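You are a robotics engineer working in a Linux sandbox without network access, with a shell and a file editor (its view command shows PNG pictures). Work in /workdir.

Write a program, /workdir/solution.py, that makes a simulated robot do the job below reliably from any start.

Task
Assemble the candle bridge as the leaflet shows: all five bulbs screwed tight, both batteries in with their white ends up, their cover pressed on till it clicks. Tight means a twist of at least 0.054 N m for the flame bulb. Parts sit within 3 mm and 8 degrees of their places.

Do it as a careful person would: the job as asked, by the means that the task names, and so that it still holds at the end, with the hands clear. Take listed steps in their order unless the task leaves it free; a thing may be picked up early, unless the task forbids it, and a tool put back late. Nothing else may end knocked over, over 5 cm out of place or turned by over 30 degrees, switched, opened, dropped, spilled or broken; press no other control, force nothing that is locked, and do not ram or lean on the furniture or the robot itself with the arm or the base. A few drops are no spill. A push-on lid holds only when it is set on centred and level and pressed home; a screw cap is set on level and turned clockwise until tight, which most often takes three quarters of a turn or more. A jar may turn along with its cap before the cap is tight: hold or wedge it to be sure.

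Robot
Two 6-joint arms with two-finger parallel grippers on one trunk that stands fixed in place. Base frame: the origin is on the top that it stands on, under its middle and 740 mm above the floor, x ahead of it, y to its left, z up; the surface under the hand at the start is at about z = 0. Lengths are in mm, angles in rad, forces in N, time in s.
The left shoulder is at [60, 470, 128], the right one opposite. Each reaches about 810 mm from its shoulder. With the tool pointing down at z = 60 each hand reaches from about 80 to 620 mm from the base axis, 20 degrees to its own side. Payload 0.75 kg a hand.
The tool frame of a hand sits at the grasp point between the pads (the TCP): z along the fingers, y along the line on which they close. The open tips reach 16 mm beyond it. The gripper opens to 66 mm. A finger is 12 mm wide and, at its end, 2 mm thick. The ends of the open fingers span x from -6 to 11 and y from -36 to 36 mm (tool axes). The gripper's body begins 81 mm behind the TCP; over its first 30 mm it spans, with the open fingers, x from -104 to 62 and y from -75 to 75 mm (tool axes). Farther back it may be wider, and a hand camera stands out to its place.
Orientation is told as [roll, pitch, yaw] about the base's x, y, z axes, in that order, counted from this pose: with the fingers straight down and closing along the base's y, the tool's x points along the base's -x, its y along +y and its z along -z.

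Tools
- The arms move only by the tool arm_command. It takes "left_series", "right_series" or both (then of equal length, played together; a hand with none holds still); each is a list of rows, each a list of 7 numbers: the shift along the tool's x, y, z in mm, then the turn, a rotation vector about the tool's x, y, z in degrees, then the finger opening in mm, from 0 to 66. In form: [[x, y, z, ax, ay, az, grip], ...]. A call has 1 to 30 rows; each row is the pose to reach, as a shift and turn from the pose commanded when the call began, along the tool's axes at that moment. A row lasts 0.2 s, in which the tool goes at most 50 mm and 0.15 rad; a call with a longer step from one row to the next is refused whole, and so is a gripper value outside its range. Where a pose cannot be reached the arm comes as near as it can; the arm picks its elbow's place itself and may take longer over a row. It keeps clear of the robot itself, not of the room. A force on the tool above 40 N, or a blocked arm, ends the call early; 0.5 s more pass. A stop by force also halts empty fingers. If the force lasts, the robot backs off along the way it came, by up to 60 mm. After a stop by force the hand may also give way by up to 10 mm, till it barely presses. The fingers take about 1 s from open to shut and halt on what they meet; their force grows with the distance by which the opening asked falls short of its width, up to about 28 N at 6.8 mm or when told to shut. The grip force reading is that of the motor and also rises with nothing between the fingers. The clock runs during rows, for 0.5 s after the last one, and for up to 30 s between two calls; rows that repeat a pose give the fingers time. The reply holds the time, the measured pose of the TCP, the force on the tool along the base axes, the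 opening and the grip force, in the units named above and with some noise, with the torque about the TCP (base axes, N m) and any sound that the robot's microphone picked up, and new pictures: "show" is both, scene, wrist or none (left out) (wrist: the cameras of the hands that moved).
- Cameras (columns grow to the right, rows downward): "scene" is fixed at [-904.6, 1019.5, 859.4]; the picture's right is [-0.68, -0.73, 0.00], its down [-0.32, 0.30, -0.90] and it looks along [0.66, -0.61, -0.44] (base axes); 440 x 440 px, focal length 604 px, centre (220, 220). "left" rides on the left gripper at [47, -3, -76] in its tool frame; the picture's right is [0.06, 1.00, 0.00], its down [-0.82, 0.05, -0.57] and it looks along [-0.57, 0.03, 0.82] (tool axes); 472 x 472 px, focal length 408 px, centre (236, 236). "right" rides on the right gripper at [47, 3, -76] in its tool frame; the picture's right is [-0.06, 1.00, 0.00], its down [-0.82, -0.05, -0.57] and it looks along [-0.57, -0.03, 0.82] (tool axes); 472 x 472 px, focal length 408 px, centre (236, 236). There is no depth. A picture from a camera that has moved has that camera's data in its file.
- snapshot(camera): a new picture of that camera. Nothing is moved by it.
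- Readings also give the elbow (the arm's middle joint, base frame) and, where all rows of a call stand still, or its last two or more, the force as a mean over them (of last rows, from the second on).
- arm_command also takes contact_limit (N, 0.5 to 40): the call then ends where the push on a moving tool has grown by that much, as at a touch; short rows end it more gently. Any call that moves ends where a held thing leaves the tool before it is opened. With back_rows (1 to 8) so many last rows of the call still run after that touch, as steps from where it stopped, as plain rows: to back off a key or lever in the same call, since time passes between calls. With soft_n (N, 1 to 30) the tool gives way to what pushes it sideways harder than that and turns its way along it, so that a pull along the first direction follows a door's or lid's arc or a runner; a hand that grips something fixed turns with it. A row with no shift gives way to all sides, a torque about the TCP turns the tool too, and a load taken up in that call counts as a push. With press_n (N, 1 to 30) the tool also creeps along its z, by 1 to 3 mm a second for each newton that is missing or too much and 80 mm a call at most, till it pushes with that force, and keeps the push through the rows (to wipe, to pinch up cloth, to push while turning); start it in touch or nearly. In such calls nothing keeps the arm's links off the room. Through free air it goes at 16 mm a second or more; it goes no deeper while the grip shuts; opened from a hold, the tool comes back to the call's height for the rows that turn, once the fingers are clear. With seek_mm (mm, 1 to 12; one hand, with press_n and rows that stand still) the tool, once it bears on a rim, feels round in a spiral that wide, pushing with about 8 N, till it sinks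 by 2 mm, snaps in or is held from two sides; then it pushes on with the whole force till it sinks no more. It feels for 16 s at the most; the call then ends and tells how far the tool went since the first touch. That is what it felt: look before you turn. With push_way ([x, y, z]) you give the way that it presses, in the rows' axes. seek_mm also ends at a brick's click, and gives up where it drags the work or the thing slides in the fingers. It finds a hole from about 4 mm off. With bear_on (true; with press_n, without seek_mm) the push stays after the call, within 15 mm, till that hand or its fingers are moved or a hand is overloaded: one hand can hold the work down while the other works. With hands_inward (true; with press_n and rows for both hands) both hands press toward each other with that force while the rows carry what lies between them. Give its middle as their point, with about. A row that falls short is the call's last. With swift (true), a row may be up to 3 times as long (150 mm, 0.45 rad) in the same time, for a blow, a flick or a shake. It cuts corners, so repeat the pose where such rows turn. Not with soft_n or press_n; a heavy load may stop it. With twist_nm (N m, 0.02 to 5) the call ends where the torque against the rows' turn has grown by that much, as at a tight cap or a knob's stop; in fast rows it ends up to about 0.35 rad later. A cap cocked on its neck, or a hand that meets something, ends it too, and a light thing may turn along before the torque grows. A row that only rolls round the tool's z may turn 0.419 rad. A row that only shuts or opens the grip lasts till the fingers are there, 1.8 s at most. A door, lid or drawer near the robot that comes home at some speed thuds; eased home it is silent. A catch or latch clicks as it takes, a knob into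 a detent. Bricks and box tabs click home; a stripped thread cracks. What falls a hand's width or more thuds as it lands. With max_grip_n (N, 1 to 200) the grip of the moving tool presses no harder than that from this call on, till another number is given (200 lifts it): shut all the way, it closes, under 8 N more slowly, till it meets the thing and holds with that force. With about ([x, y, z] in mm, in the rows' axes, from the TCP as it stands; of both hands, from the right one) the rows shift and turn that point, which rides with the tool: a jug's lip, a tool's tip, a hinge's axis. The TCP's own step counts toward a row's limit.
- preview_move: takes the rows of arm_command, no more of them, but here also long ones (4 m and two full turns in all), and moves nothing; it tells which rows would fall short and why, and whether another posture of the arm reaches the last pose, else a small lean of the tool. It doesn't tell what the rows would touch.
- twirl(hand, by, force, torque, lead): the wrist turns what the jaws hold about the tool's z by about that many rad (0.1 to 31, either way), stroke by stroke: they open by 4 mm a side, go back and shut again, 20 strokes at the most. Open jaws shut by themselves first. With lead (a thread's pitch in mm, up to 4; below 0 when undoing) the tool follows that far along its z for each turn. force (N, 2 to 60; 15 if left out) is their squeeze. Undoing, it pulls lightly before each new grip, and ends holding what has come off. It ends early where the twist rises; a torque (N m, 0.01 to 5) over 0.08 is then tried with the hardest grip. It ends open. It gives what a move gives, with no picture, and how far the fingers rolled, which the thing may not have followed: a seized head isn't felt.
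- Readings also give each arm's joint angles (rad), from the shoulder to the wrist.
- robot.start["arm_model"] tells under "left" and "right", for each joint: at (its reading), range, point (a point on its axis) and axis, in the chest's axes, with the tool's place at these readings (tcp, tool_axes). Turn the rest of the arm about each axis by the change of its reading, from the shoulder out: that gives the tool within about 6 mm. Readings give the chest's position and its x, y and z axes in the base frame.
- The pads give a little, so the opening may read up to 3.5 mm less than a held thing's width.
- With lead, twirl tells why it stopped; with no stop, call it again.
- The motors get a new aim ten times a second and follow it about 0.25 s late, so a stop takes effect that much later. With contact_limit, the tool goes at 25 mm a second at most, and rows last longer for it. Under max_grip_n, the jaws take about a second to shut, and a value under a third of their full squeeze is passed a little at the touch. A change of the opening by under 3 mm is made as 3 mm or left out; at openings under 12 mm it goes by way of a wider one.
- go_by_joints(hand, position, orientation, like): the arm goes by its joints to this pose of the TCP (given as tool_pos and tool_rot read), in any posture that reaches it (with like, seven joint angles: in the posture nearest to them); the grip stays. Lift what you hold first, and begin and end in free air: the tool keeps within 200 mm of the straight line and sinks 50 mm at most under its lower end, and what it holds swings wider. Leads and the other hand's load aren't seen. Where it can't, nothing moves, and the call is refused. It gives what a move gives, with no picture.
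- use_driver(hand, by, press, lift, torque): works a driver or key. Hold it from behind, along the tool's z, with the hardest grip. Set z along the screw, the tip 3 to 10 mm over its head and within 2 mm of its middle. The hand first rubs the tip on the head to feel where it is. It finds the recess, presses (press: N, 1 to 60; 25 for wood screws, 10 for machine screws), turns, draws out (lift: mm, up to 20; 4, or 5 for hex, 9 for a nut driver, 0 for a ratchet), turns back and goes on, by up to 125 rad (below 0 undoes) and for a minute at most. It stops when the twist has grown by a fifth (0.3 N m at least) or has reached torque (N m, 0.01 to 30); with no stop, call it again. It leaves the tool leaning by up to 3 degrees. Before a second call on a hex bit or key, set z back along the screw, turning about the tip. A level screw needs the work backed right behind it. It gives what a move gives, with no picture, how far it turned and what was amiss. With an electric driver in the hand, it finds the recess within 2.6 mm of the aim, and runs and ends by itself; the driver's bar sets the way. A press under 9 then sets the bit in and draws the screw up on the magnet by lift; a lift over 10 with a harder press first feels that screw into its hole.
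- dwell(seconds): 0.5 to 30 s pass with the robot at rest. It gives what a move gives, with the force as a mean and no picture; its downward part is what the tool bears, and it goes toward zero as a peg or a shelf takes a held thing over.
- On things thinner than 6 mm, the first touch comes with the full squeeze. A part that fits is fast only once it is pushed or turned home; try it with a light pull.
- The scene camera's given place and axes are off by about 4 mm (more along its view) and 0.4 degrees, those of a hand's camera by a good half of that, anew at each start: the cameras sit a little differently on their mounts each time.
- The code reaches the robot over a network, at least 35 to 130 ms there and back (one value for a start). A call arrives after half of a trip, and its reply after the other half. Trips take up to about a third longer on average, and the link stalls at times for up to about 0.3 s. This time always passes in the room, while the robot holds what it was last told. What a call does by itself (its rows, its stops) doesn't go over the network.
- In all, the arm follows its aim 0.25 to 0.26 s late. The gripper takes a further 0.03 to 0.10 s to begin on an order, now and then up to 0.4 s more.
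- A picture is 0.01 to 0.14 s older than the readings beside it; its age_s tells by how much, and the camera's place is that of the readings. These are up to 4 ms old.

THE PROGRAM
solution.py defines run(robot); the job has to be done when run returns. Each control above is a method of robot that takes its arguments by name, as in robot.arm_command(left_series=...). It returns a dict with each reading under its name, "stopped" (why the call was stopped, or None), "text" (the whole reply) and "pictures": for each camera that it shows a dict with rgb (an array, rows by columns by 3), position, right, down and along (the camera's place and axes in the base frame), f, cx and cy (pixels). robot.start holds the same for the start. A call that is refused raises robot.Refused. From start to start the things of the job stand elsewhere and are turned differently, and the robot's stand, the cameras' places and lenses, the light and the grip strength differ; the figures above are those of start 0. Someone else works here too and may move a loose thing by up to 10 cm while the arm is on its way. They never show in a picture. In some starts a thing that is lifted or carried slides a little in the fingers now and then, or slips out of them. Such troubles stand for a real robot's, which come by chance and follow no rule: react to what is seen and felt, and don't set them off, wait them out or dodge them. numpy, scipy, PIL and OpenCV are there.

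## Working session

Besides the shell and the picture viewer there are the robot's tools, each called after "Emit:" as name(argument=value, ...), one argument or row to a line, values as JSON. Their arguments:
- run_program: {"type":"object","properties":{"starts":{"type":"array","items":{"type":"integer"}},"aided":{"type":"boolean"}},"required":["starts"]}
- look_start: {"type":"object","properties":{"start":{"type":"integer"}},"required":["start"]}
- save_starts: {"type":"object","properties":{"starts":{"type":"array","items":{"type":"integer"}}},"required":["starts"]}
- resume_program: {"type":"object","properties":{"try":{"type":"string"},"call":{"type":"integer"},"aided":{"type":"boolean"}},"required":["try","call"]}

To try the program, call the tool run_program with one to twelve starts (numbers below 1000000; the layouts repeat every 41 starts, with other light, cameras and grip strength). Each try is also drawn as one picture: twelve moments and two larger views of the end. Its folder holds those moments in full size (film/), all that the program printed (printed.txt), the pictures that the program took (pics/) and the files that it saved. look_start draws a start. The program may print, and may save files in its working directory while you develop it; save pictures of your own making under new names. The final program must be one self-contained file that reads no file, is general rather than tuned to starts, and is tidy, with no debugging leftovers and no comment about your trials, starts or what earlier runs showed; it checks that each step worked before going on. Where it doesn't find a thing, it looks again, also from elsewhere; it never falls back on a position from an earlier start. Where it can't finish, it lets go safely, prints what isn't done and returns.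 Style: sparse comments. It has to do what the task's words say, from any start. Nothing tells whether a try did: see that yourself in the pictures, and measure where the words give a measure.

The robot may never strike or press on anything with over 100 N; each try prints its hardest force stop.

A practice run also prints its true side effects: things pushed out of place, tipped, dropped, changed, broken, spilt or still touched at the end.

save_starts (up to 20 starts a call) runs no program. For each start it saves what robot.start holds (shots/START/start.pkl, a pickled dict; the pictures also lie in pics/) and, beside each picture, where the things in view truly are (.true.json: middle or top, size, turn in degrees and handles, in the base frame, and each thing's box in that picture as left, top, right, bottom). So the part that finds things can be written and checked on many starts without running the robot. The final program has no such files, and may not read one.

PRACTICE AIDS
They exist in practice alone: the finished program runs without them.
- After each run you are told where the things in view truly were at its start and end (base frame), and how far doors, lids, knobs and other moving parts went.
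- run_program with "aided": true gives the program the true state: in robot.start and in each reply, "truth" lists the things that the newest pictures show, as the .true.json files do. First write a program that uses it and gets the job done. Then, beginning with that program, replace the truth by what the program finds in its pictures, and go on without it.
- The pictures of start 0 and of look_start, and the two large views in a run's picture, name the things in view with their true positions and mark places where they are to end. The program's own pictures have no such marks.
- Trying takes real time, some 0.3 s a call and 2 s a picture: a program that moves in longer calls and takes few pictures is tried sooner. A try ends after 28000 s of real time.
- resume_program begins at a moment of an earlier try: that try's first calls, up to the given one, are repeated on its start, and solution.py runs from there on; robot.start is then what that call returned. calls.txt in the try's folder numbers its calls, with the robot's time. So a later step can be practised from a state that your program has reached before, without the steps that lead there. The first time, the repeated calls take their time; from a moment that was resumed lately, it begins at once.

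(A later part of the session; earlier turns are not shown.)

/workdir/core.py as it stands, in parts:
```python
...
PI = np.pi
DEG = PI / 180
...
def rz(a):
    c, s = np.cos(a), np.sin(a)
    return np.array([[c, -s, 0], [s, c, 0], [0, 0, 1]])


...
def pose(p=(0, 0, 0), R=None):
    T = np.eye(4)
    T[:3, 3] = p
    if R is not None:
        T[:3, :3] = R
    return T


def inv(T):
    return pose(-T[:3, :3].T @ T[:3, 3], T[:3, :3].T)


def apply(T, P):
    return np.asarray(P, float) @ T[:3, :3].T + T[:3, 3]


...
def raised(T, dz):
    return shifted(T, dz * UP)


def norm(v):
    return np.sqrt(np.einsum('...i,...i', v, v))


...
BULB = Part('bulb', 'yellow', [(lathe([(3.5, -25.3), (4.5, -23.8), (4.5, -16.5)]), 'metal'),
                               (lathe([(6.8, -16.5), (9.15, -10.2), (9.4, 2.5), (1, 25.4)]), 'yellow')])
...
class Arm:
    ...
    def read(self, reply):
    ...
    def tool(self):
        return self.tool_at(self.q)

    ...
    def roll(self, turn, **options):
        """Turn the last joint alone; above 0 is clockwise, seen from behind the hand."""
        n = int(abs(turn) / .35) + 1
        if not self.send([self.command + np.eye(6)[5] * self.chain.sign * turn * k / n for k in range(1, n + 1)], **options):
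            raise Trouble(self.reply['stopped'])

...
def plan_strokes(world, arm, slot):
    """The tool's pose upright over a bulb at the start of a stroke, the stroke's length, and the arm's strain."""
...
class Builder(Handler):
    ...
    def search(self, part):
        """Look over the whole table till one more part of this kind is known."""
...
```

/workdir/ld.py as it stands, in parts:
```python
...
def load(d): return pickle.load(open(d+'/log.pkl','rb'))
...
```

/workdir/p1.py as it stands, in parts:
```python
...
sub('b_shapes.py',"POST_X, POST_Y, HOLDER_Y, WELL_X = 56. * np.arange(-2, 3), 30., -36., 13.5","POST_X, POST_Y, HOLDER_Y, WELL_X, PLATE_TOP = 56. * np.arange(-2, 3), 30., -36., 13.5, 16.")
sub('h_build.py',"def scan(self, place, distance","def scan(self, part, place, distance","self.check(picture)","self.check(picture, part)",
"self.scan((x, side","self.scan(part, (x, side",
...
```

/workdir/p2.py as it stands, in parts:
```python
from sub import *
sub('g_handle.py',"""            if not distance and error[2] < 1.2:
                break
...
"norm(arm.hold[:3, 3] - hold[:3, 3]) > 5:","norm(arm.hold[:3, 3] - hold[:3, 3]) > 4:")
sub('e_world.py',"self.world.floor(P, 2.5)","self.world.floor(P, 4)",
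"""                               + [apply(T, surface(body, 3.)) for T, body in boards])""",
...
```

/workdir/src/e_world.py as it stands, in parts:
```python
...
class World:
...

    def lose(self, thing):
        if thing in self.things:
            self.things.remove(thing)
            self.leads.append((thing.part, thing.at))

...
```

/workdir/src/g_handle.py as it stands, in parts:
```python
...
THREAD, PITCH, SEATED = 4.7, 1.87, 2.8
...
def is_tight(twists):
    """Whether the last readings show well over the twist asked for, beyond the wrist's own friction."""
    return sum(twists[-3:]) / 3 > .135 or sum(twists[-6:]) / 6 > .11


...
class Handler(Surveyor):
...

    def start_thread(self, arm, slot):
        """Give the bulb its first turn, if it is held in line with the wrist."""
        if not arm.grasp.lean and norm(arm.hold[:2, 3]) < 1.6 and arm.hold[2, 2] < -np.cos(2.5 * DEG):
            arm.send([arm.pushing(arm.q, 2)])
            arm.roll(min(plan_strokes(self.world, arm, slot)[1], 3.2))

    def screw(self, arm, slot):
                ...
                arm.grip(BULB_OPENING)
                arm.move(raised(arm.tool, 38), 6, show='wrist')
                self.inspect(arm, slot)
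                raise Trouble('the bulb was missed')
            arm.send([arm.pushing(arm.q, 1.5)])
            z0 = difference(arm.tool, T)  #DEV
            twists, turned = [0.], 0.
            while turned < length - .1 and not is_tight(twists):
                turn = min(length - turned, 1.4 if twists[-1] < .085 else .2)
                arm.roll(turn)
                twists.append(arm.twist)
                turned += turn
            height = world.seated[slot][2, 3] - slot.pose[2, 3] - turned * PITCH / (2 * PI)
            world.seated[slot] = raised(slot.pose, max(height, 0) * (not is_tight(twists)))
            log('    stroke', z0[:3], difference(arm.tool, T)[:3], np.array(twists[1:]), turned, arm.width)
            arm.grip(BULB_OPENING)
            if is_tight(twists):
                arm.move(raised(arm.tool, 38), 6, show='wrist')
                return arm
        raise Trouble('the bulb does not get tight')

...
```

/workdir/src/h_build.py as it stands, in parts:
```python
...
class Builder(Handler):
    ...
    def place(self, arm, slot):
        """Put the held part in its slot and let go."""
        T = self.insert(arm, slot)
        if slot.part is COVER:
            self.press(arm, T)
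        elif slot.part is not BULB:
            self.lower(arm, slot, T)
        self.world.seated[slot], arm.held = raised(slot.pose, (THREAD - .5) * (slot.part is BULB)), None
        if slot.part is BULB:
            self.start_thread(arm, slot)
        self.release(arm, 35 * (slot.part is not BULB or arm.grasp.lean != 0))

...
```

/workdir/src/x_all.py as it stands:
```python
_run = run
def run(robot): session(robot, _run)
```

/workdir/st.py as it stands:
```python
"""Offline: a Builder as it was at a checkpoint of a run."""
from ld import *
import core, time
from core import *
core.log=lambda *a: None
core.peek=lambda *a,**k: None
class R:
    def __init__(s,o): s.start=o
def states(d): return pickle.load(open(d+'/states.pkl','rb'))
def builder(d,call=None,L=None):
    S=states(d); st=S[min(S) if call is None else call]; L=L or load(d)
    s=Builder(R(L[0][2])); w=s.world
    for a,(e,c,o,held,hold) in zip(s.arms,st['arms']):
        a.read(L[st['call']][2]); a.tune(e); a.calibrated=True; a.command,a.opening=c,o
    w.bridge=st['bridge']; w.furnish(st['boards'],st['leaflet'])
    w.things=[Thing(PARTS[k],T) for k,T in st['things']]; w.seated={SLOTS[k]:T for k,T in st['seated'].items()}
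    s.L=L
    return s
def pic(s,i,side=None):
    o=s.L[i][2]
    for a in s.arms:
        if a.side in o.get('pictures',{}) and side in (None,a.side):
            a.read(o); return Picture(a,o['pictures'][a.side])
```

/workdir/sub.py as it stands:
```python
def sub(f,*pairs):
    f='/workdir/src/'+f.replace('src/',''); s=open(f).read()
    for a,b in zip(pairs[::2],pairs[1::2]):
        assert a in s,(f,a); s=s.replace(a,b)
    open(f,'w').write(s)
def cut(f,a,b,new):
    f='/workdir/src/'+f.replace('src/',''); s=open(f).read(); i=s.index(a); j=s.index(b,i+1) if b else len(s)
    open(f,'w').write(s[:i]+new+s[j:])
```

Emit:
run_program(
  starts=[2,5,8,17,18,19],
  aided=true,
)

```text
start 2: the program ran to its end; ended at 1266 s after 645 calls; force stops 0; side effects: none; picture: runs/029_start2/film.png
truly, at the start (base frame, mm): candle bridge middle [220.0, -83.0, 64.0], turned -151.0 degrees; candle collar middle [172.0, 148.0, 12.0], turned -1.0 degrees; candle sleeve middle [258.0, 348.0, 32.0], turned -68.0 degrees; candle collar middle [243.0, 214.0, 15.0], turned -170.0 degrees; candle sleeve middle [286.0, 421.0, 11.0], turned 0.0 degrees; candle collar middle [250.0, 137.0, 15.0], turned -90.0 degrees; candle sleeve middle [381.0, 247.0, 32.0], turned -80.0 degrees; candle collar middle [331.0, 112.0, 12.0], turned 9.0 degrees; candle sleeve middle [457.0, 319.0, 32.0], turned -11.0 degrees; candle collar middle [396.0, 385.0, 13.0], turned 122.0 degrees; candle sleeve middle [462.0, 214.0, 32.0], turned 164.0 degrees; battery middle [437.0, -425.0, 33.0], turned -163.0 degrees; battery middle [352.0, -376.0, 33.0], turned 43.0 degrees; flame bulb middle [203.0, -332.0, 34.0], turned -78.0 degrees; flame bulb middle [218.0, -403.0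, 34.0], turned 126.0 degrees; flame bulb middle [533.0, -385.0, 9.0], turned -94.0 degrees
truly, at the end (base frame, mm): candle bridge middle [227.0, -33.0, 64.0], turned -162.0 degrees; candle collar middle [236.0, -62.0, 73.0], turned 154.0 degrees; candle sleeve middle [184.0, -80.0, 85.0], turned 116.0 degrees; candle collar middle [289.0, -44.0, 55.0], turned -50.0 degrees; candle sleeve middle [236.0, -62.0, 103.0], turned 75.0 degrees; candle collar middle [130.0, -97.0, 37.0], turned -165.0 degrees; candle sleeve middle [289.0, -44.0, 85.0], turned -60.0 degrees; candle collar middle [343.0, -26.0, 37.0], turned 89.0 degrees; candle sleeve middle [343.0, -26.0, 67.0], turned -70.0 degrees; candle collar middle [184.0, -80.0, 55.0], turned -38.0 degrees; candle sleeve middle [130.0, -97.0, 67.0], turned 97.0 degrees; flame bulb middle [289.0, -44.0, 127.0], turned -49.0 degrees; flame bulb middle [183.0, -79.0, 127.0], turned 165.0 degrees; flame bulb middle [130.0, -97.0, 109.0], turned -55.0 degrees; flame bulb middle [236.0, -62.0, 145.0], turned 62.0 degrees; battery cover middle [215.0, 1.0, 56.0], turned 18.0 degrees
The candle bridge is assembled.

start 5: the program ran to its end; ended at 1328 s after 686 calls; force stops 0; side effects: none; picture: runs/029_start5/film.png
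truly, at the start (base frame, mm): candle bridge middle [317.0, -45.0, 64.0], turned -88.0 degrees; candle collar middle [240.0, 196.0, 15.0], turned 84.0 degrees; candle sleeve middle [425.0, 412.0, 11.0], turned -179.0 degrees; candle sleeve middle [327.0, 143.0, 32.0], turned 73.0 degrees; candle collar middle [184.0, 279.0, 15.0], turned -121.0 degrees; candle sleeve middle [444.0, 198.0, 32.0], turned -160.0 degrees; candle collar middle [485.0, 279.0, 13.0], turned -41.0 degrees; candle sleeve middle [299.0, 375.0, 32.0], turned -19.0 degrees; candle collar middle [347.0, 206.0, 15.0], turned -26.0 degrees; candle sleeve middle [284.0, 264.0, 32.0], turned -25.0 degrees; battery middle [407.0, -272.0, 33.0], turned -95.0 degrees; battery middle [443.0, -307.0, 33.0], turned -36.0 degrees; flame bulb middle [181.0, -221.0, 26.0], turned -175.0 degrees; flame bulb middle [211.0, -449.0, 34.0], turned -43.0 degrees; flame bulb middle [170.0, -308.0, 17.0], turned -88.0 degrees; flame bulb middle [347.0, -277.0, 34.0], turned -61.0 degrees
truly, at the end (base frame, mm): candle bridge middle [238.0, -26.0, 64.0], turned -164.0 degrees; candle collar middle [354.0, -24.0, 37.0], turned -171.0 degrees; candle sleeve middle [247.0, -54.0, 103.0], turned 51.0 degrees; candle collar middle [300.0, -39.0, 55.0], turned 125.0 degrees; candle sleeve middle [139.0, -86.0, 67.0], turned 41.0 degrees; candle collar middle [246.0, -55.0, 73.0], turned 93.0 degrees; candle sleeve middle [354.0, -23.0, 67.0], turned 162.0 degrees; candle collar middle [193.0, -70.0, 55.0], turned 4.0 degrees; candle sleeve middle [193.0, -70.0, 85.0], turned 128.0 degrees; candle collar middle [139.0, -86.0, 37.0], turned 7.0 degrees; candle sleeve middle [300.0, -39.0, 85.0], turned 71.0 degrees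; flame bulb middle [139.0, -86.0, 109.0], turned 41.0 degrees; flame bulb middle [193.0, -70.0, 127.0], turned -7.0 degrees; flame bulb middle [247.0, -55.0, 145.0], turned -10.0 degrees; flame bulb middle [354.0, -24.0, 109.0], turned -30.0 degrees; flame bulb middle [300.0, -39.0, 127.0], turned 163.0 degrees
The candle bridge is assembled.

start 8: the program ran to its end; ended at 1217 s after 644 calls; force stops 0; side effects: none; picture: runs/029_start8/film.png
truly, at the start (base frame, mm): candle bridge middle [343.0, -16.0, 64.0], turned 10.0 degrees; candle collar middle [262.0, 197.0, 15.0], turned 111.0 degrees; candle sleeve middle [317.0, 176.0, 32.0], turned 161.0 degrees; candle collar middle [233.0, 353.0, 15.0], turned -54.0 degrees; candle sleeve middle [485.0, 340.0, 32.0], turned 92.0 degrees; candle collar middle [218.0, 282.0, 11.0], turned 73.0 degrees; candle sleeve middle [346.0, 412.0, 32.0], turned -94.0 degrees; candle collar middle [510.0, 245.0, 15.0], turned -91.0 degrees; candle sleeve middle [495.0, 463.0, 11.0], turned -176.0 degrees; candle collar middle [403.0, 310.0, 15.0], turned 115.0 degrees; candle sleeve middle [427.0, 396.0, 32.0], turned 28.0 degrees; battery middle [340.0, -354.0, 33.0], turned -32.0 degrees; battery middle [422.0, -390.0, 33.0], turned 70.0 degrees; flame bulb middle [234.0, -227.0, 34.0], turned 175.0 degrees; flame bulb middle [262.0, -323.0, 34.0], turned -40.0 degrees; flame bulb middle [212.0, -272.0, 26.0], turned -18.0 degrees
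truly, at the end (base frame, mm): candle bridge middle [235.0, -29.0, 64.0], turned -164.0 degrees; candle collar middle [297.0, -42.0, 55.0], turned -146.0 degrees; candle sleeve middle [135.0, -88.0, 67.0], turned 116.0 degrees; candle collar middle [189.0, -72.0, 55.0], turned 143.0 degrees; candle sleeve middle [351.0, -27.0, 67.0], turned 27.0 degrees; candle collar middle [243.0, -58.0, 73.0], turned -91.0 degrees; candle sleeve middle [297.0, -43.0, 85.0], turned 12.0 degrees; candle collar middle [136.0, -88.0, 37.0], turned -118.0 degrees; candle sleeve middle [243.0, -58.0, 103.0], turned 7.0 degrees; candle collar middle [351.0, -27.0, 37.0], turned -168.0 degrees; candle sleeve middle [189.0, -72.0, 85.0], turned -174.0 degrees; flame bulb middle [136.0, -88.0, 109.0], turned 43.0 degrees; flame bulb middle [297.0, -43.0, 127.0], turned 15.0 degrees; flame bulb middle [189.0, -73.0, 127.0], turned -23.0 degrees; flame bulb middle [243.0, -58.0, 145.0], turned 45.0 degrees; battery cover middle [225.0, 6.0, 56.0], turned 16.0 degrees
The candle bridge is assembled.

start 17: the program ran to its end; ended at 1164 s after 628 calls; force stops 0; side effects: none; picture: runs/029_start17/film.png
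truly, at the start (base frame, mm): candle bridge middle [269.0, -12.0, 64.0], turned -86.0 degrees; candle collar middle [178.0, 190.0, 15.0], turned -39.0 degrees; candle sleeve middle [353.0, 144.0, 11.0], turned 1.0 degrees; candle collar middle [182.0, 260.0, 15.0], turned 29.0 degrees; candle sleeve middle [357.0, 268.0, 32.0], turned -119.0 degrees; candle collar middle [206.0, 398.0, 15.0], turned -142.0 degrees; candle sleeve middle [416.0, 203.0, 32.0], turned 129.0 degrees; candle collar middle [452.0, 314.0, 15.0], turned -108.0 degrees; candle sleeve middle [301.0, 334.0, 32.0], turned 112.0 degrees; candle collar middle [274.0, 198.0, 15.0], turned -50.0 degrees; candle sleeve middle [314.0, 459.0, 11.0], turned 0.0 degrees; battery middle [339.0, -450.0, 25.0], turned -125.0 degrees; battery middle [454.0, -379.0, 33.0], turned -102.0 degrees; flame bulb middle [151.0, -283.0, 26.0], turned -91.0 degrees; flame bulb middle [249.0, -396.0, 34.0], turned 89.0 degrees; flame bulb middle [403.0, -337.0, 17.0], turned -1.0 degrees
truly, at the end (base frame, mm): candle bridge middle [234.0, -33.0, 64.0], turned -166.0 degrees; candle collar middle [295.0, -48.0, 55.0], turned 111.0 degrees; candle sleeve middle [242.0, -62.0, 103.0], turned 123.0 degrees; candle collar middle [187.0, -76.0, 55.0], turned -94.0 degrees; candle sleeve middle [133.0, -89.0, 67.0], turned 158.0 degrees; candle collar middle [241.0, -62.0, 73.0], turned -18.0 degrees; candle sleeve middle [350.0, -36.0, 67.0], turned 77.0 degrees; candle collar middle [133.0, -89.0, 37.0], turned -50.0 degrees; candle sleeve middle [295.0, -48.0, 85.0], turned -114.0 degrees; candle collar middle [351.0, -36.0, 37.0], turned 100.0 degrees; candle sleeve middle [187.0, -75.0, 85.0], turned -99.0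 degrees; flame bulb middle [187.0, -75.0, 127.0], turned -23.0 degrees; flame bulb middle [296.0, -48.0, 127.0], turned -121.0 degrees; flame bulb middle [133.0, -89.0, 109.0], turned -81.0 degrees; flame bulb middle [242.0, -62.0, 145.0], turned -36.0 degrees; battery cover middle [226.0, 2.0, 56.0], turned -167.0 degrees
The candle bridge is assembled.

start 18: the program ran to its end; ended at 1193 s after 614 calls; force stops 0; side effects: none; picture: runs/029_start18/film.png
truly, at the start (base frame, mm): candle bridge middle [283.0, -58.0, 64.0], turned -150.0 degrees; candle collar middle [156.0, 360.0, 11.0], turned -165.0 degrees; candle sleeve middle [461.0, 292.0, 32.0], turned -170.0 degrees; candle collar middle [239.0, 339.0, 15.0], turned -31.0 degrees; candle collar middle [172.0, 153.0, 15.0], turned 105.0 degrees; candle sleeve middle [420.0, 345.0, 32.0], turned 142.0 degrees; candle collar middle [304.0, 163.0, 15.0], turned -149.0 degrees; candle sleeve middle [448.0, 203.0, 32.0], turned -41.0 degrees; candle collar middle [367.0, 379.0, 15.0], turned -25.0 degrees; candle sleeve middle [284.0, 389.0, 32.0], turned -5.0 degrees; battery middle [354.0, -414.0, 33.0], turned -119.0 degrees; battery middle [290.0, -241.0, 33.0], turned -157.0 degrees; flame bulb middle [241.0, -244.0, 34.0], turned 9.0 degrees; flame bulb middle [147.0, -307.0, 26.0], turned 49.0 degrees; flame bulb middle [195.0, -397.0, 34.0], turned 66.0 degrees; flame bulb middle [430.0, -303.0, 34.0], turned 92.0 degrees
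truly, at the end (base frame, mm): candle bridge middle [237.0, -29.0, 64.0], turned -164.0 degrees; candle collar middle [245.0, -58.0, 73.0], turned 18.0 degrees; candle sleeve middle [138.0, -88.0, 67.0], turned 123.0 degrees; candle collar middle [191.0, -73.0, 55.0], turned 117.0 degrees; candle sleeve middle [192.0, -74.0, 85.0], turned -94.0 degrees; candle collar middle [353.0, -28.0, 37.0], turned -179.0 degrees; candle sleeve middle [299.0, -43.0, 85.0], turned 65.0 degrees; candle collar middle [138.0, -89.0, 37.0], turned -82.0 degrees; candle sleeve middle [353.0, -28.0, 67.0], turned -87.0 degrees; candle collar middle [299.0, -42.0, 55.0], turned 44.0 degrees; candle sleeve middle [245.0, -58.0, 103.0], turned 153.0 degrees; flame bulb middle [137.0, -88.0, 109.0], turned 6.0 degrees; flame bulb middle [191.0, -73.0, 127.0], turned 90.0 degrees; flame bulb middle [245.0, -58.0, 145.0], turned 84.0 degrees; flame bulb middle [353.0, -28.0, 109.0], turned 121.0 degrees; flame bulb middle [299.0, -43.0, 127.0], turned -58.0 degrees
The candle bridge is assembled.

start 19: the program ran to its end; ended at 1302 s after 679 calls; force stops 0; side effects: none; picture: runs/029_start19/film.png
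truly, at the start (base frame, mm): candle bridge middle [361.0, -43.0, 64.0], turned 24.0 degrees; candle collar middle [262.0, 200.0, 15.0], turned 20.0 degrees; candle sleeve middle [379.0, 231.0, 32.0], turned 1.0 degrees; candle collar middle [292.0, 324.0, 15.0], turned 132.0 degrees; candle sleeve middle [507.0, 309.0, 32.0], turned 67.0 degrees; candle sleeve middle [501.0, 195.0, 32.0], turned 79.0 degrees; candle collar middle [369.0, 304.0, 15.0], turned -17.0 degrees; candle sleeve middle [329.0, 209.0, 32.0], turned -9.0 degrees; candle collar middle [463.0, 435.0, 13.0], turned -76.0 degrees; candle sleeve middle [398.0, 457.0, 11.0], turned -178.0 degrees; battery middle [512.0, -351.0, 33.0], turned -75.0 degrees; battery middle [317.0, -470.0, 7.0], turned 0.0 degrees; flame bulb middle [288.0, -392.0, 34.0], turned -4.0 degrees; flame bulb middle [218.0, -239.0, 26.0], turned -31.0 degrees; flame bulb middle [264.0, -198.0, 34.0], turned 45.0 degrees; flame bulb middle [349.0, -361.0, 34.0], turned 110.0 degrees
truly, at the end (base frame, mm): candle bridge middle [245.0, -75.0, 64.0], turned 24.0 degrees; candle collar middle [284.0, -26.0, 55.0], turned -124.0 degrees; candle sleeve middle [181.0, -70.0, 85.0], turned 69.0 degrees; candle collar middle [335.0, -3.0, 37.0], turned -126.0 degrees; candle sleeve middle [130.0, -93.0, 67.0], turned -11.0 degrees; candle collar middle [233.0, -48.0, 73.0], turned -144.0 degrees; candle sleeve middle [335.0, -3.0, 67.0], turned 32.0 degrees; candle collar middle [130.0, -92.0, 37.0], turned 69.0 degrees; candle sleeve middle [284.0, -25.0, 85.0], turned -25.0 degrees; candle collar middle [182.0, -70.0, 55.0], turned 125.0 degrees; candle sleeve middle [232.0, -48.0, 103.0], turned 42.0 degrees; flame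 bulb middle [284.0, -25.0, 127.0], turned -35.0 degrees; flame bulb middle [181.0, -70.0, 127.0], turned -36.0 degrees; flame bulb middle [130.0, -92.0, 109.0], turned -40.0 degrees; flame bulb middle [335.0, -3.0, 109.0], turned 135.0 degrees; flame bulb middle [233.0, -47.0, 145.0], turned 139.0 degrees
The candle bridge is assembled.
```

```bash
cd /workdir && python3 rep.py 029 | cut -c1-130
```

```text
== runs/029_start2 slots 18 real 1299.81 cpu 107.58 things 19
  40 [0 battery] load 0.75 61 [-0.23 -0.07 -1.76 0.39 -4.05 -0.06]
  275 [12 sleeve] TROUBLE the sleeve has to be taken another way pick
  388 [17 bulb] lay down [ 405. -410. 17.4] [ 0.82 -0.58 0. ]
  409 [17 bulb] STOP right stopped in row 5 (right hand): the held thing left the tool; the commanded pose is now the measured one
  410 [17 bulb] TROUBLE stopped in row 5 (right hand): the held thing left the tool; the commanded pose is now the measured one ro
  411 [17 bulb] bridge 0.82 530 [ 3.21 12.2 -0.14 0.12 0.08 2.6 ]
== runs/029_start5 slots 18 real 1311.51 cpu 120.41 things 18
  39 [0 battery] load 0.75 64 [-0.45 0.14 -1.81 -0.17 -4.96 -0.01]
  69 [2 cover] load 0.92 168 [-0.73 -0.04 4.37 0.09 -0.16 1.65]
  71 [2 cover] load 0.46 164 [-0.8 0.49 2.08 -4.53 -7.02 6.25]
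  78 [2 cover] load 0.75 168 [ 0.61 -0.66 -0.17 2.33 8.57 4.39]
  79 [2 cover] STALLED
  100 [2 cover] TROUBLE the cover did not click press
  101 [2 cover] lay down [ 285. -155. 14.2] [0. 0. 1.]
  102 [2 cover] load 0.45 165 [-2.94 -0.09 -4.58 -1.6 4.42 3.82]
  149 [4 collar] load 0.83 352 [ 1.32 -0.03 -2.71 -0.29 0.19 -0.88]
  276 [10 sleeve] load 0.94 167 [ 1.87 -0. 2.65 -0.16 -0.36 0.03]
  432 [17 bulb] lay down [ 285. -155. 9.4] [0.99 0.16 0. ]
== runs/029_start8 slots 18 real 1236.47 cpu 98.93 things 18
  39 [0 battery] load 0.71 66 [-0.39 0.11 -1.82 -0.22 -4.52 0.09]
  119 [4 collar] STALLED
  180 [7 collar] gone collar [220.63 282.38 10.51] 0.0
  181 [7 collar] new collar [180.24 249.25 6.63] 1.0 0.94
  184 [7 collar] TROUBLE the collar is not where it was pick
  188 [7 collar] TROUBLE the collar is not where it was pick
  190 [7 collar] new collar [169.24 237.43 6.65] 1.0 0.93
  408 [17 bulb] lay down [ 420. -365. 17.4] [ 0.28 -0.96 0. ]
== runs/029_start17 slots 18 real 1172.89 cpu 94.12 things 18
  219 [9 sleeve] down 5 [-0.36 1.34 -4.47 0.35 -0.1 0.16]
  303 [13 bulb] down 5 [ 0.55 0.71 5.23 0.48 -0.31 0.22]
== runs/029_start18 slots 18 real 1246.15 cpu 96.75 things 18
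  138 [5 collar] down 5 [ 1.56 -1.03 4.72 -0.51 0.03 0.14]
  141 [5 collar] STALLED
== runs/029_start19 slots 18 real 1359.31 cpu 111.88 things 18
  50 [1 battery] load 0.88 126 [ 3.2 -0.07 2.16 -0.14 0.79 0.19]
  58 [1 battery] STALLED
  62 [1 battery] down 5 [-1.78 -1.01 -1.51 -0.4 0.23 0.29]
  65 [1 battery] STALLED
  82 [2 cover] lay down [ 435. -365. 22.2] [0. 0. 1.]
  410 [17 bulb] lay down [ 420. -365. 17.4] [ 0.28 -0.96 0. ]
  417 [17 bulb] load 0.63 49 [ 0.65 -0.02 -1.79 -0.19 -4.17 -0.15]
  422 [17 bulb] STALLED
  428 [17 bulb] STALLED
  435 [17 bulb] STALLED
```

```bash
cd /workdir && p(){ sed -n "$2,$3p" runs/029_start$1/dbg.txt | tr -s ' ' | cut -c1-${4:-110}; echo; }; p 5 66 118; p 2 400 415
```

```text
 pick cover right [ 398.85 -478.91 19.93] up 1.00 lean 0 cost 3.28 score 0.88 157 [-0.38 1.17 0.18 -0.14 -0.04
 at [-0.13 0.43 -0.25 0.16 -0.27 0.52] [2.4 0.8 5.7]
 grip 54.4 25.6
 load 0.92 168 [-0.73 -0.04 4.37 0.09 -0.16 1.65]
 bridge 0.86 600 [-0.69 0.47 1.27 -0.03 0.36 0.23]
 load 0.46 164 [-0.8 0.49 2.08 -4.53 -7.02 6.25]
 peek peek_01_load.png
 bridge 0.86 742 [-0.05 0.28 -0.11 -0.01 0.05 -0. ]
 down 10 [ 1.06 0.29 2.3 -0.91 -1.33 -0.53]
 down 5 [ 0.85 -0.28 0.9 -0.08 -0.23 0.15]
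 down -4.5 [ 0.42 0.58 3.71 0.44 -0.32 0.08] [3.6 8.2 4.3]
 down -8 [-0.52 0.34 1.04 0.66 -0.23 0.12] [2.3 5.2 2.9]
 load 0.75 168 [ 0.61 -0.66 -0.17 2.33 8.57 4.39]
 STALLED
 load 0.79 169 [ 0.16 0.1 -0.1 0.71 -0.68 0.18]
 bridge 0.87 669 [-0.04 -0.27 0.2 0.06 0.03 -0.07]
 down 10 [ 0.09 -0.67 -0.08 -0.87 0.27 -0.18]
 down 5 [-0.18 -0.27 0.55 -0.25 0.1 0.14]
 down -4.5 [-0.34 -0.12 0.14 0.11 -0.09 -0.26] [ 0.7 1.2 -0.3]
 down -8 [ 0.98 -0.41 0.58 0.18 -0.51 0.01] [ 5.3 10.7 3.4]
 load 0.83 168 [ 0.19 0.07 -0.37 0.82 -0.54 0.27]
 press 5 0.3 [-0.35 0.1 7.82 -0.7 0.24 0.04] [ -5.7 -13.8 -1.7]
 press 7 0.6 [-1.15 -0.22 5.21 -0.25 -0.05 0.47] [ -4.8 -10.7 3. ]
 press 7 0.9 [-1.6 0.36 4.55 -0.04 -0.1 0.9 ] [-3.8 -8.4 7. ]
 press 8 1.2 [-0.79 -0.01 4.1 -0.04 -0.3 1.71] [ 1.2 3.1 12.8]
 press 11 0.3 [-1.23 -0.24 1.97 -0.2 -0.43 2.39] [ 1. 5.1 12.3]
 press 14 0.3 [-1.46 0.09 1.78 0.02 -0.22 1.7 ] [ 1.2 3.7 14.8]
 press 17 0.3 [-1.62 0.31 1.83 0.03 -0.32 1.79] [-1.6 -3.4 12.1]
 press 20 0.3 [-1.67 0.49 1.68 0.09 -0.29 1.98] [ 2.6 10.5 19.9]
 press 23 0.3 [-1.73 0.47 1.46 0.17 -0.39 1.84] [ 4. 12.2 20.8]
 press 26 0.3 [-1.76 0.64 0.48 0.23 -0.39 1.73] [-4.5 -5.1 14.4]
 press 29 0.3 [-1.8 0.63 0.26 0.25 -0.4 1.73] [-0.4 1.5 20.8]
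 press 32 0.3 [-1.86 0.72 0.01 0.23 -0.4 1.74] [-3.5 -6.7 20.1]
 press 35 0.3 [-1.84 0.58 -0.26 0.19 -0.4 1.74] [ 4.1 13. 27.6]
TROUBLE the cover did not click press
 lay down [ 285. -155. 14.2] [0. 0. 1.]
 load 0.45 165 [-2.94 -0.09 -4.58 -1.6 4.42 3.82]
 peek peek_02_load.png
 pick cover right [ 285. -155. 14.2] up 1.00 lean 0 cost 3.05 score 0.91 160 [-0.72 0.28 0.03 0.01 0.14 -0.46]
 at [-0.39 -0.41 -1.17 0.26 0.08 -0.17] [1.8 3.2 5.2]
 grip 54.4 25.3
 load 0.90 170 [ 0.21 -0.01 -0.4 0.23 -0.86 0.31]
 bridge 0.84 555 [-0.03 -0.22 0.05 -0.08 -0.09 -0.26]
 load 0.86 171 [ 0.04 0.02 -0.05 0.18 -0.01 0.2 ]
 bridge 0.87 680 [-0.49 -0.09 -0.26 0.01 0.1 -0.01]
 down 10 [ 0.48 -0.42 -2.1 -0.08 0.36 -0.23]
 down 5 [ 0.44 -0.12 1.32 0.07 0.31 -0.22]
 down -4.5 [-1.12 0.08 -1.89 0.44 0.6 0.31] [-3.1 -4.7 1. ]
 down -8 [ 0.21 1.08 -0.53 0.49 0.26 0.02] [-2.3 -7.2 2. ]
 load 0.68 171 [ 0.02 -0.13 -0.08 -0.13 0.76 -0.28]
 press 5 0.3 [ 0. -0.26 8.15 0.2 0.08 0.06] [1.7 4.5 5.8]
 press 7 0.6 [-0.07 -0.57 6.6 -0.04 -0.01 0.37] [ -3.3 -10.3 4.9]
 press 11 0.3 [ 0.03 0.14 1.69 -0.1 -0.07 0.61] [ 3.3 10. 9.4]

 load 0.79 117 [ 0.18 0.04 -0.02 0.1 -1.84 -0.02]
 bridge 0.79 607 [ 2.02 0.42 0.48 0.05 -0.02 -0.12]
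 bridge 0.74 608 [ 0.02 -0.33 -0.16 -0.02 -0.07 -0. ]
 stroke [-0.08 0.02 -0.14] [-0.35 0.42 -1.68] [-0.04 0.01 0.03 0.04] 5.4 17.6
 bridge 0.70 636 [-0.45 0.02 0.23 0.03 0.01 0.39]
 stroke [ 0.94 0.63 -3.02] [ 0.52 1.17 -4.66] [-0.01 0.08 0.02 0.05] 5.4 17.8
 bridge 0.69 643 [ 0.82 0.57 0.02 0.03 -0.03 -0.3 ]
 stroke [0.32 0.26 0.47] [-0.21 0.27 -1. ] [-0.04 0.01 0.08 0.14] 5.4 17.6
 bridge 0.72 621 [-0.02 -0.18 -0.3 -0.06 0.06 -0.01]
STOP right stopped in row 5 (right hand): the held thing left the tool; the commanded pose is now the measured
TROUBLE stopped in row 5 (right hand): the held thing left the tool; the commanded pose is now the measured on
 bridge 0.82 530 [ 3.21 12.2 -0.14 0.12 0.08 2.6 ]
 stroke [0.58 0.34 0.67] [ 3.46 -4.95 -0.35] [0.17 0.2 0.23] 1.8 14.4
 bridge 0.64 1005 [ 0.17 1.69 0.01 0. -0.03 -0.48]
 seen bulb 0.79 74 3829 0.86 [ 0.28 -0.21 0.95 0.54 0.02 0.06]
real 1299.81 cpu 107.58
```

```bash
cd /workdir && cat > stat4.py <<'E'
import glob,re,sys,numpy as np
tot=[];free=[];last=[];dev=[];zs=[]
for d in sorted(glob.glob(sys.argv[1])):
    cur=None
    for l in open(d+'/dbg.txt'):
        if l.startswith('SLOT'): cur=[]; lean=0
        m=re.search(r'pick bulb.*lean (\S+)',l)
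        if m: lean=int(m[1])
        m=re.match(r'\s+stroke \[([^\]]*)\] \[([^\]]*)\] \[([^\]]*)\] (\S+) (\S+)',l)
        if m: cur.append((np.array(m[3].split(),float),float(m[4]),float(m[5]),np.array(m[2].split(),float)))
        m=re.match(r'\s+seen bulb \S+ \S+ \S+ \S+ \[([^\]]*)\]',l)
        if m and cur:
            tot.append(round(sum(c[1] for c in cur)+(3 if lean==0 else 0),1)); zs.append(float(m[1].split()[2]))
            for c in cur[:-2]: free+=list(c[0])
            last.append(cur[-1][0][-3:].mean()); dev.append((round(np.hypot(*cur[-1][3][:2]),1),cur[-1][2])); cur=[]
print('total',np.sort(tot)); print('free',np.percentile(free,[1,10,50,90,99,100]),len(free)); print('last3',np.percentile(last,[0,10,50,90,100]).round(2))
print('deflection',sorted(dev)[-12:]); print('seen z',np.percentile(zs,[0,10,50,90,100]))
E
python3 stat4.py 'runs/02[89]_*' | sed 's/np.float64//g'
```

```text
total [15.6 15.6 15.6 15.6 15.6 15.8 15.8 15.8 15.8 16.  16.6 16.6 16.6 16.8
 16.8 16.8 16.8 16.8 16.8 16.8 16.8 16.8 16.8 16.8 16.8 16.8 16.8 16.8
 16.8 16.8 16.8 16.8 16.8 16.8 16.8 16.8 17.  17.  17.  17.  17.  17.
 17.  17.  17.  17.2 17.4 17.8 17.8 17.8 18.  18.  18.  18.  18.  18.
 20.8 21.  21.  21. ]
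free [-0.0351 -0.01    0.03    0.07    0.09    0.1   ] 350
last3 [0.14 0.14 0.17 0.22 0.25]
deflection [((2.0), 17.7), ((2.0), 17.8), ((2.5), 17.8), ((3.7), 17.5), ((4.4), 17.4), ((5.4), 16.7), ((5.8), 15.2), ((6.0), 13.9), ((6.0), 14.4), ((7.0), 14.8), ((7.7), 14.6), ((8.0), 14.7)]
seen z [-0.43   0.25   1.055  1.852  2.64 ]
```

```bash
cd /workdir && cat > p3.py <<'E'
from sub import *
sub('g_handle.py',"""            arm.roll(min(plan_strokes(self.world, arm, slot)[1], 3.2))
""","""            self.turn_in(arm, slot, min(plan_strokes(self.world, arm, slot)[1], 3.2))
""",
"    def start_thread(self","""    def turn_in(self, arm, slot, turn):
        \"\"\"Turn the bulb clockwise, and reckon how far down that takes it.\"\"\"
        arm.roll(turn)
        self.world.seated[slot] = raised(slot.pose, max(self.world.proud(slot) - turn * PITCH / (2 * PI), 0))

    def start_thread(self""",
"""                turn = min(length - turned, 1.4 if twists[-1] < .085 else .2)
                arm.roll(turn)
""","""                turn = min(length - turned, 1.4 if twists[-1] < .085 and world.proud(slot) > .8 else .25)
                self.turn_in(arm, slot, turn)
""",
"""            height = world.seated[slot][2, 3] - slot.pose[2, 3] - turned * PITCH / (2 * PI)
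            world.seated[slot] = raised(slot.pose, max(height, 0) * (not is_tight(twists)))
""","",
"""            if is_tight(twists):
                arm.move""","""            if is_tight(twists):
                world.seated[slot] = slot.pose
                arm.move""")
sub('e_world.py',"    def lose(self, thing):","""    def proud(self, slot):
        return self.seated[slot][2, 3] - slot.pose[2, 3]

    def lose(self, thing):""")
sub('h_build.py',"(THREAD - .5) * (slot.part is BULB)","THREAD * (slot.part is BULB)")
E
python3 p3.py; ./build.sh x_all.py; p(){ sed -n "$2,$3p" runs/029_start$1/dbg.txt | tr -s ' ' | cut -c1-${4:-100} | grep -v "down 10\|bridge"; echo; }; p 19 47 72; p 19 411 442; python3 - <<'E'
from st import *
d='runs/029_start19'; L=load(d); S=states(d); s=builder(d,L=L); a=s.arms[1]
for i in list(range(sorted(S)[1],sorted(S)[2]))+list(range(sorted(S)[17]+15,sorted(S)[17]+55)):
    o=L[i][2]
    if 'right' in o.get('pictures',{}):
        a.read(o); t=[t for t in o['truth'] if t['name'] in('battery','flame bulb') and norm(np.array(t['centre'])-a.tool[:3,3])<35]; b=[t for t in o['truth'] if t['name']=='candle bridge']
        if t and b and a.width<20: print(i,apply(inv(pose((*b[0]['centre'][:2],0),rz(b[0]['yaw']*DEG))),t[0]['centre']).round(1),t[0]['tilt'],t[0]['yaw'])
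E
```

```text
 pick battery right [ 321.06 -469.79 5.89] up 0.01 lean -52 cost 10.11 score 0.92 109 [-2.09 0.05 1.
 at [ 0.09 -0.02 -0.3 0.13 -0.14 -0.01] [ 1.4 -2. 7.5]
 grip 13.0 18.9
 load 0.88 126 [ 3.2 -0.07 2.16 -0.14 0.79 0.19]
 load 0.88 128 [-0.11 0.05 0.31 0.07 0.15 -0.12]
 down 5 [-1.03 -0.16 0.84 0.19 -0.03 -0.19]
 down -4.5 [-0.69 1.49 4.67 0.93 0.2 -0.79] [ 6.1 1.1 11.2]
 down -8 [-0.74 1.81 8.02 1.47 0.16 -0.69] [ 2.4 -1.9 14.8]
 STALLED
 load 0.91 126 [ 0.14 0.11 -0.43 -0.4 0.2 0.47]
 down 5 [-1.78 -1.01 -1.51 -0.4 0.23 0.29]
 down -4.5 [-0.77 -0.08 4.26 0.18 0.92 -0.84] [ 6. 2.1 12.6]
 down -8 [-0.65 0.55 7.74 1.15 1.03 -0.92] [ 6.9 0.5 17.7]
 STALLED
 load 0.91 126 [-0.05 0.11 -0.02 -0.25 -0.08 0.3 ]
 down 5 [ 0.02 0.26 -0.74 -0.51 0.17 0.52]
 down -4.5 [ 0.15 -0.54 -0.67 0.06 -0.19 0.12] [1.9 0.9 4.2]
 down -8 [ 0.25 -0.92 0.25 -0.05 -0.37 -0.01] [1.3 0.2 5.1]
 load 0.82 127 [ 0.26 0. -0.51 0.32 0.25 -0.53]

 load 0.89 139 [ 0.39 0.02 0.43 0.21 1.1 -0.36]
 pick bulb right [ 420. -365. 17.4] up 0.00 lean 38 cost 9.43 score 0.87 73 [ 2.28 -1.71 -1.5 1.6 0.
 at [ 0.29 0.21 0.05 0.11 -0.32 -0.2 ] [ 3.4 -2.8 5.3]
 grip 17.6 18.5
 load 0.81 48 [-1.13 0.05 1.39 0.03 0.37 -0. ]
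 load 0.63 49 [ 0.65 -0.02 -1.79 -0.19 -4.17 -0.15]
 down 5 [ 0.68 0.02 -0.78 0.17 -0.15 0.03]
 down -4.5 [ 2.02 2.04 7.96 0.83 -0.89 0.53] [ 0.5 5.3 13.7]
 STALLED
 load 0.64 48 [ 0.19 0.02 -0.03 -0.22 0.74 -0.19]
 down 5 [ 0.45 0.12 -0.85 0.08 -0.69 -0.5 ]
 down -4.5 [ 1.82 2.42 8.12 0.68 -1.27 0.05] [-1.4 3.7 13.3]
 STALLED
 load 0.77 49 [-0.52 -0.09 1.34 0.09 1.01 0.05]
 down 5 [ 0.25 -0.19 0.17 0.17 -0.04 -0.06]
 down -4.5 [-1.24 0.37 3.26 0.24 -0.08 0.21] [-3.9 -0.9 12.6]
 down -8 [-1.17 0.58 6.81 0.41 -0.4 0.16] [-5.9 -0.2 15.8]
 STALLED
 load 0.68 48 [-0.22 0.21 0.2 -0.45 -1.46 -0.36]
 down 5 [-0.5 0.19 1.12 0.35 0.09 0.15]
 down -4.5 [ 0.2 0.1 2.5 0.45 -0.32 0.26] [-4. 0.5 13.4]
 down -8 [ 0.2 0.66 5.96 0.7 -0.55 0.34] [-6.1 0. 15.5]
 load 0.62 50 [ 0.44 0.15 -1.8 -1.02 -1.73 -0.95]

72 [ 14.1 -34.7 113. ] 1 175.0
73 [ 12.8 -35.2  91. ] 1 175.0
79 [ 15.  -35.1  93. ] 1 175.0
85 [ 12.8 -35.2  92. ] 1 175.0
90 [ 13.3 -36.6  67. ] 1 175.0
```

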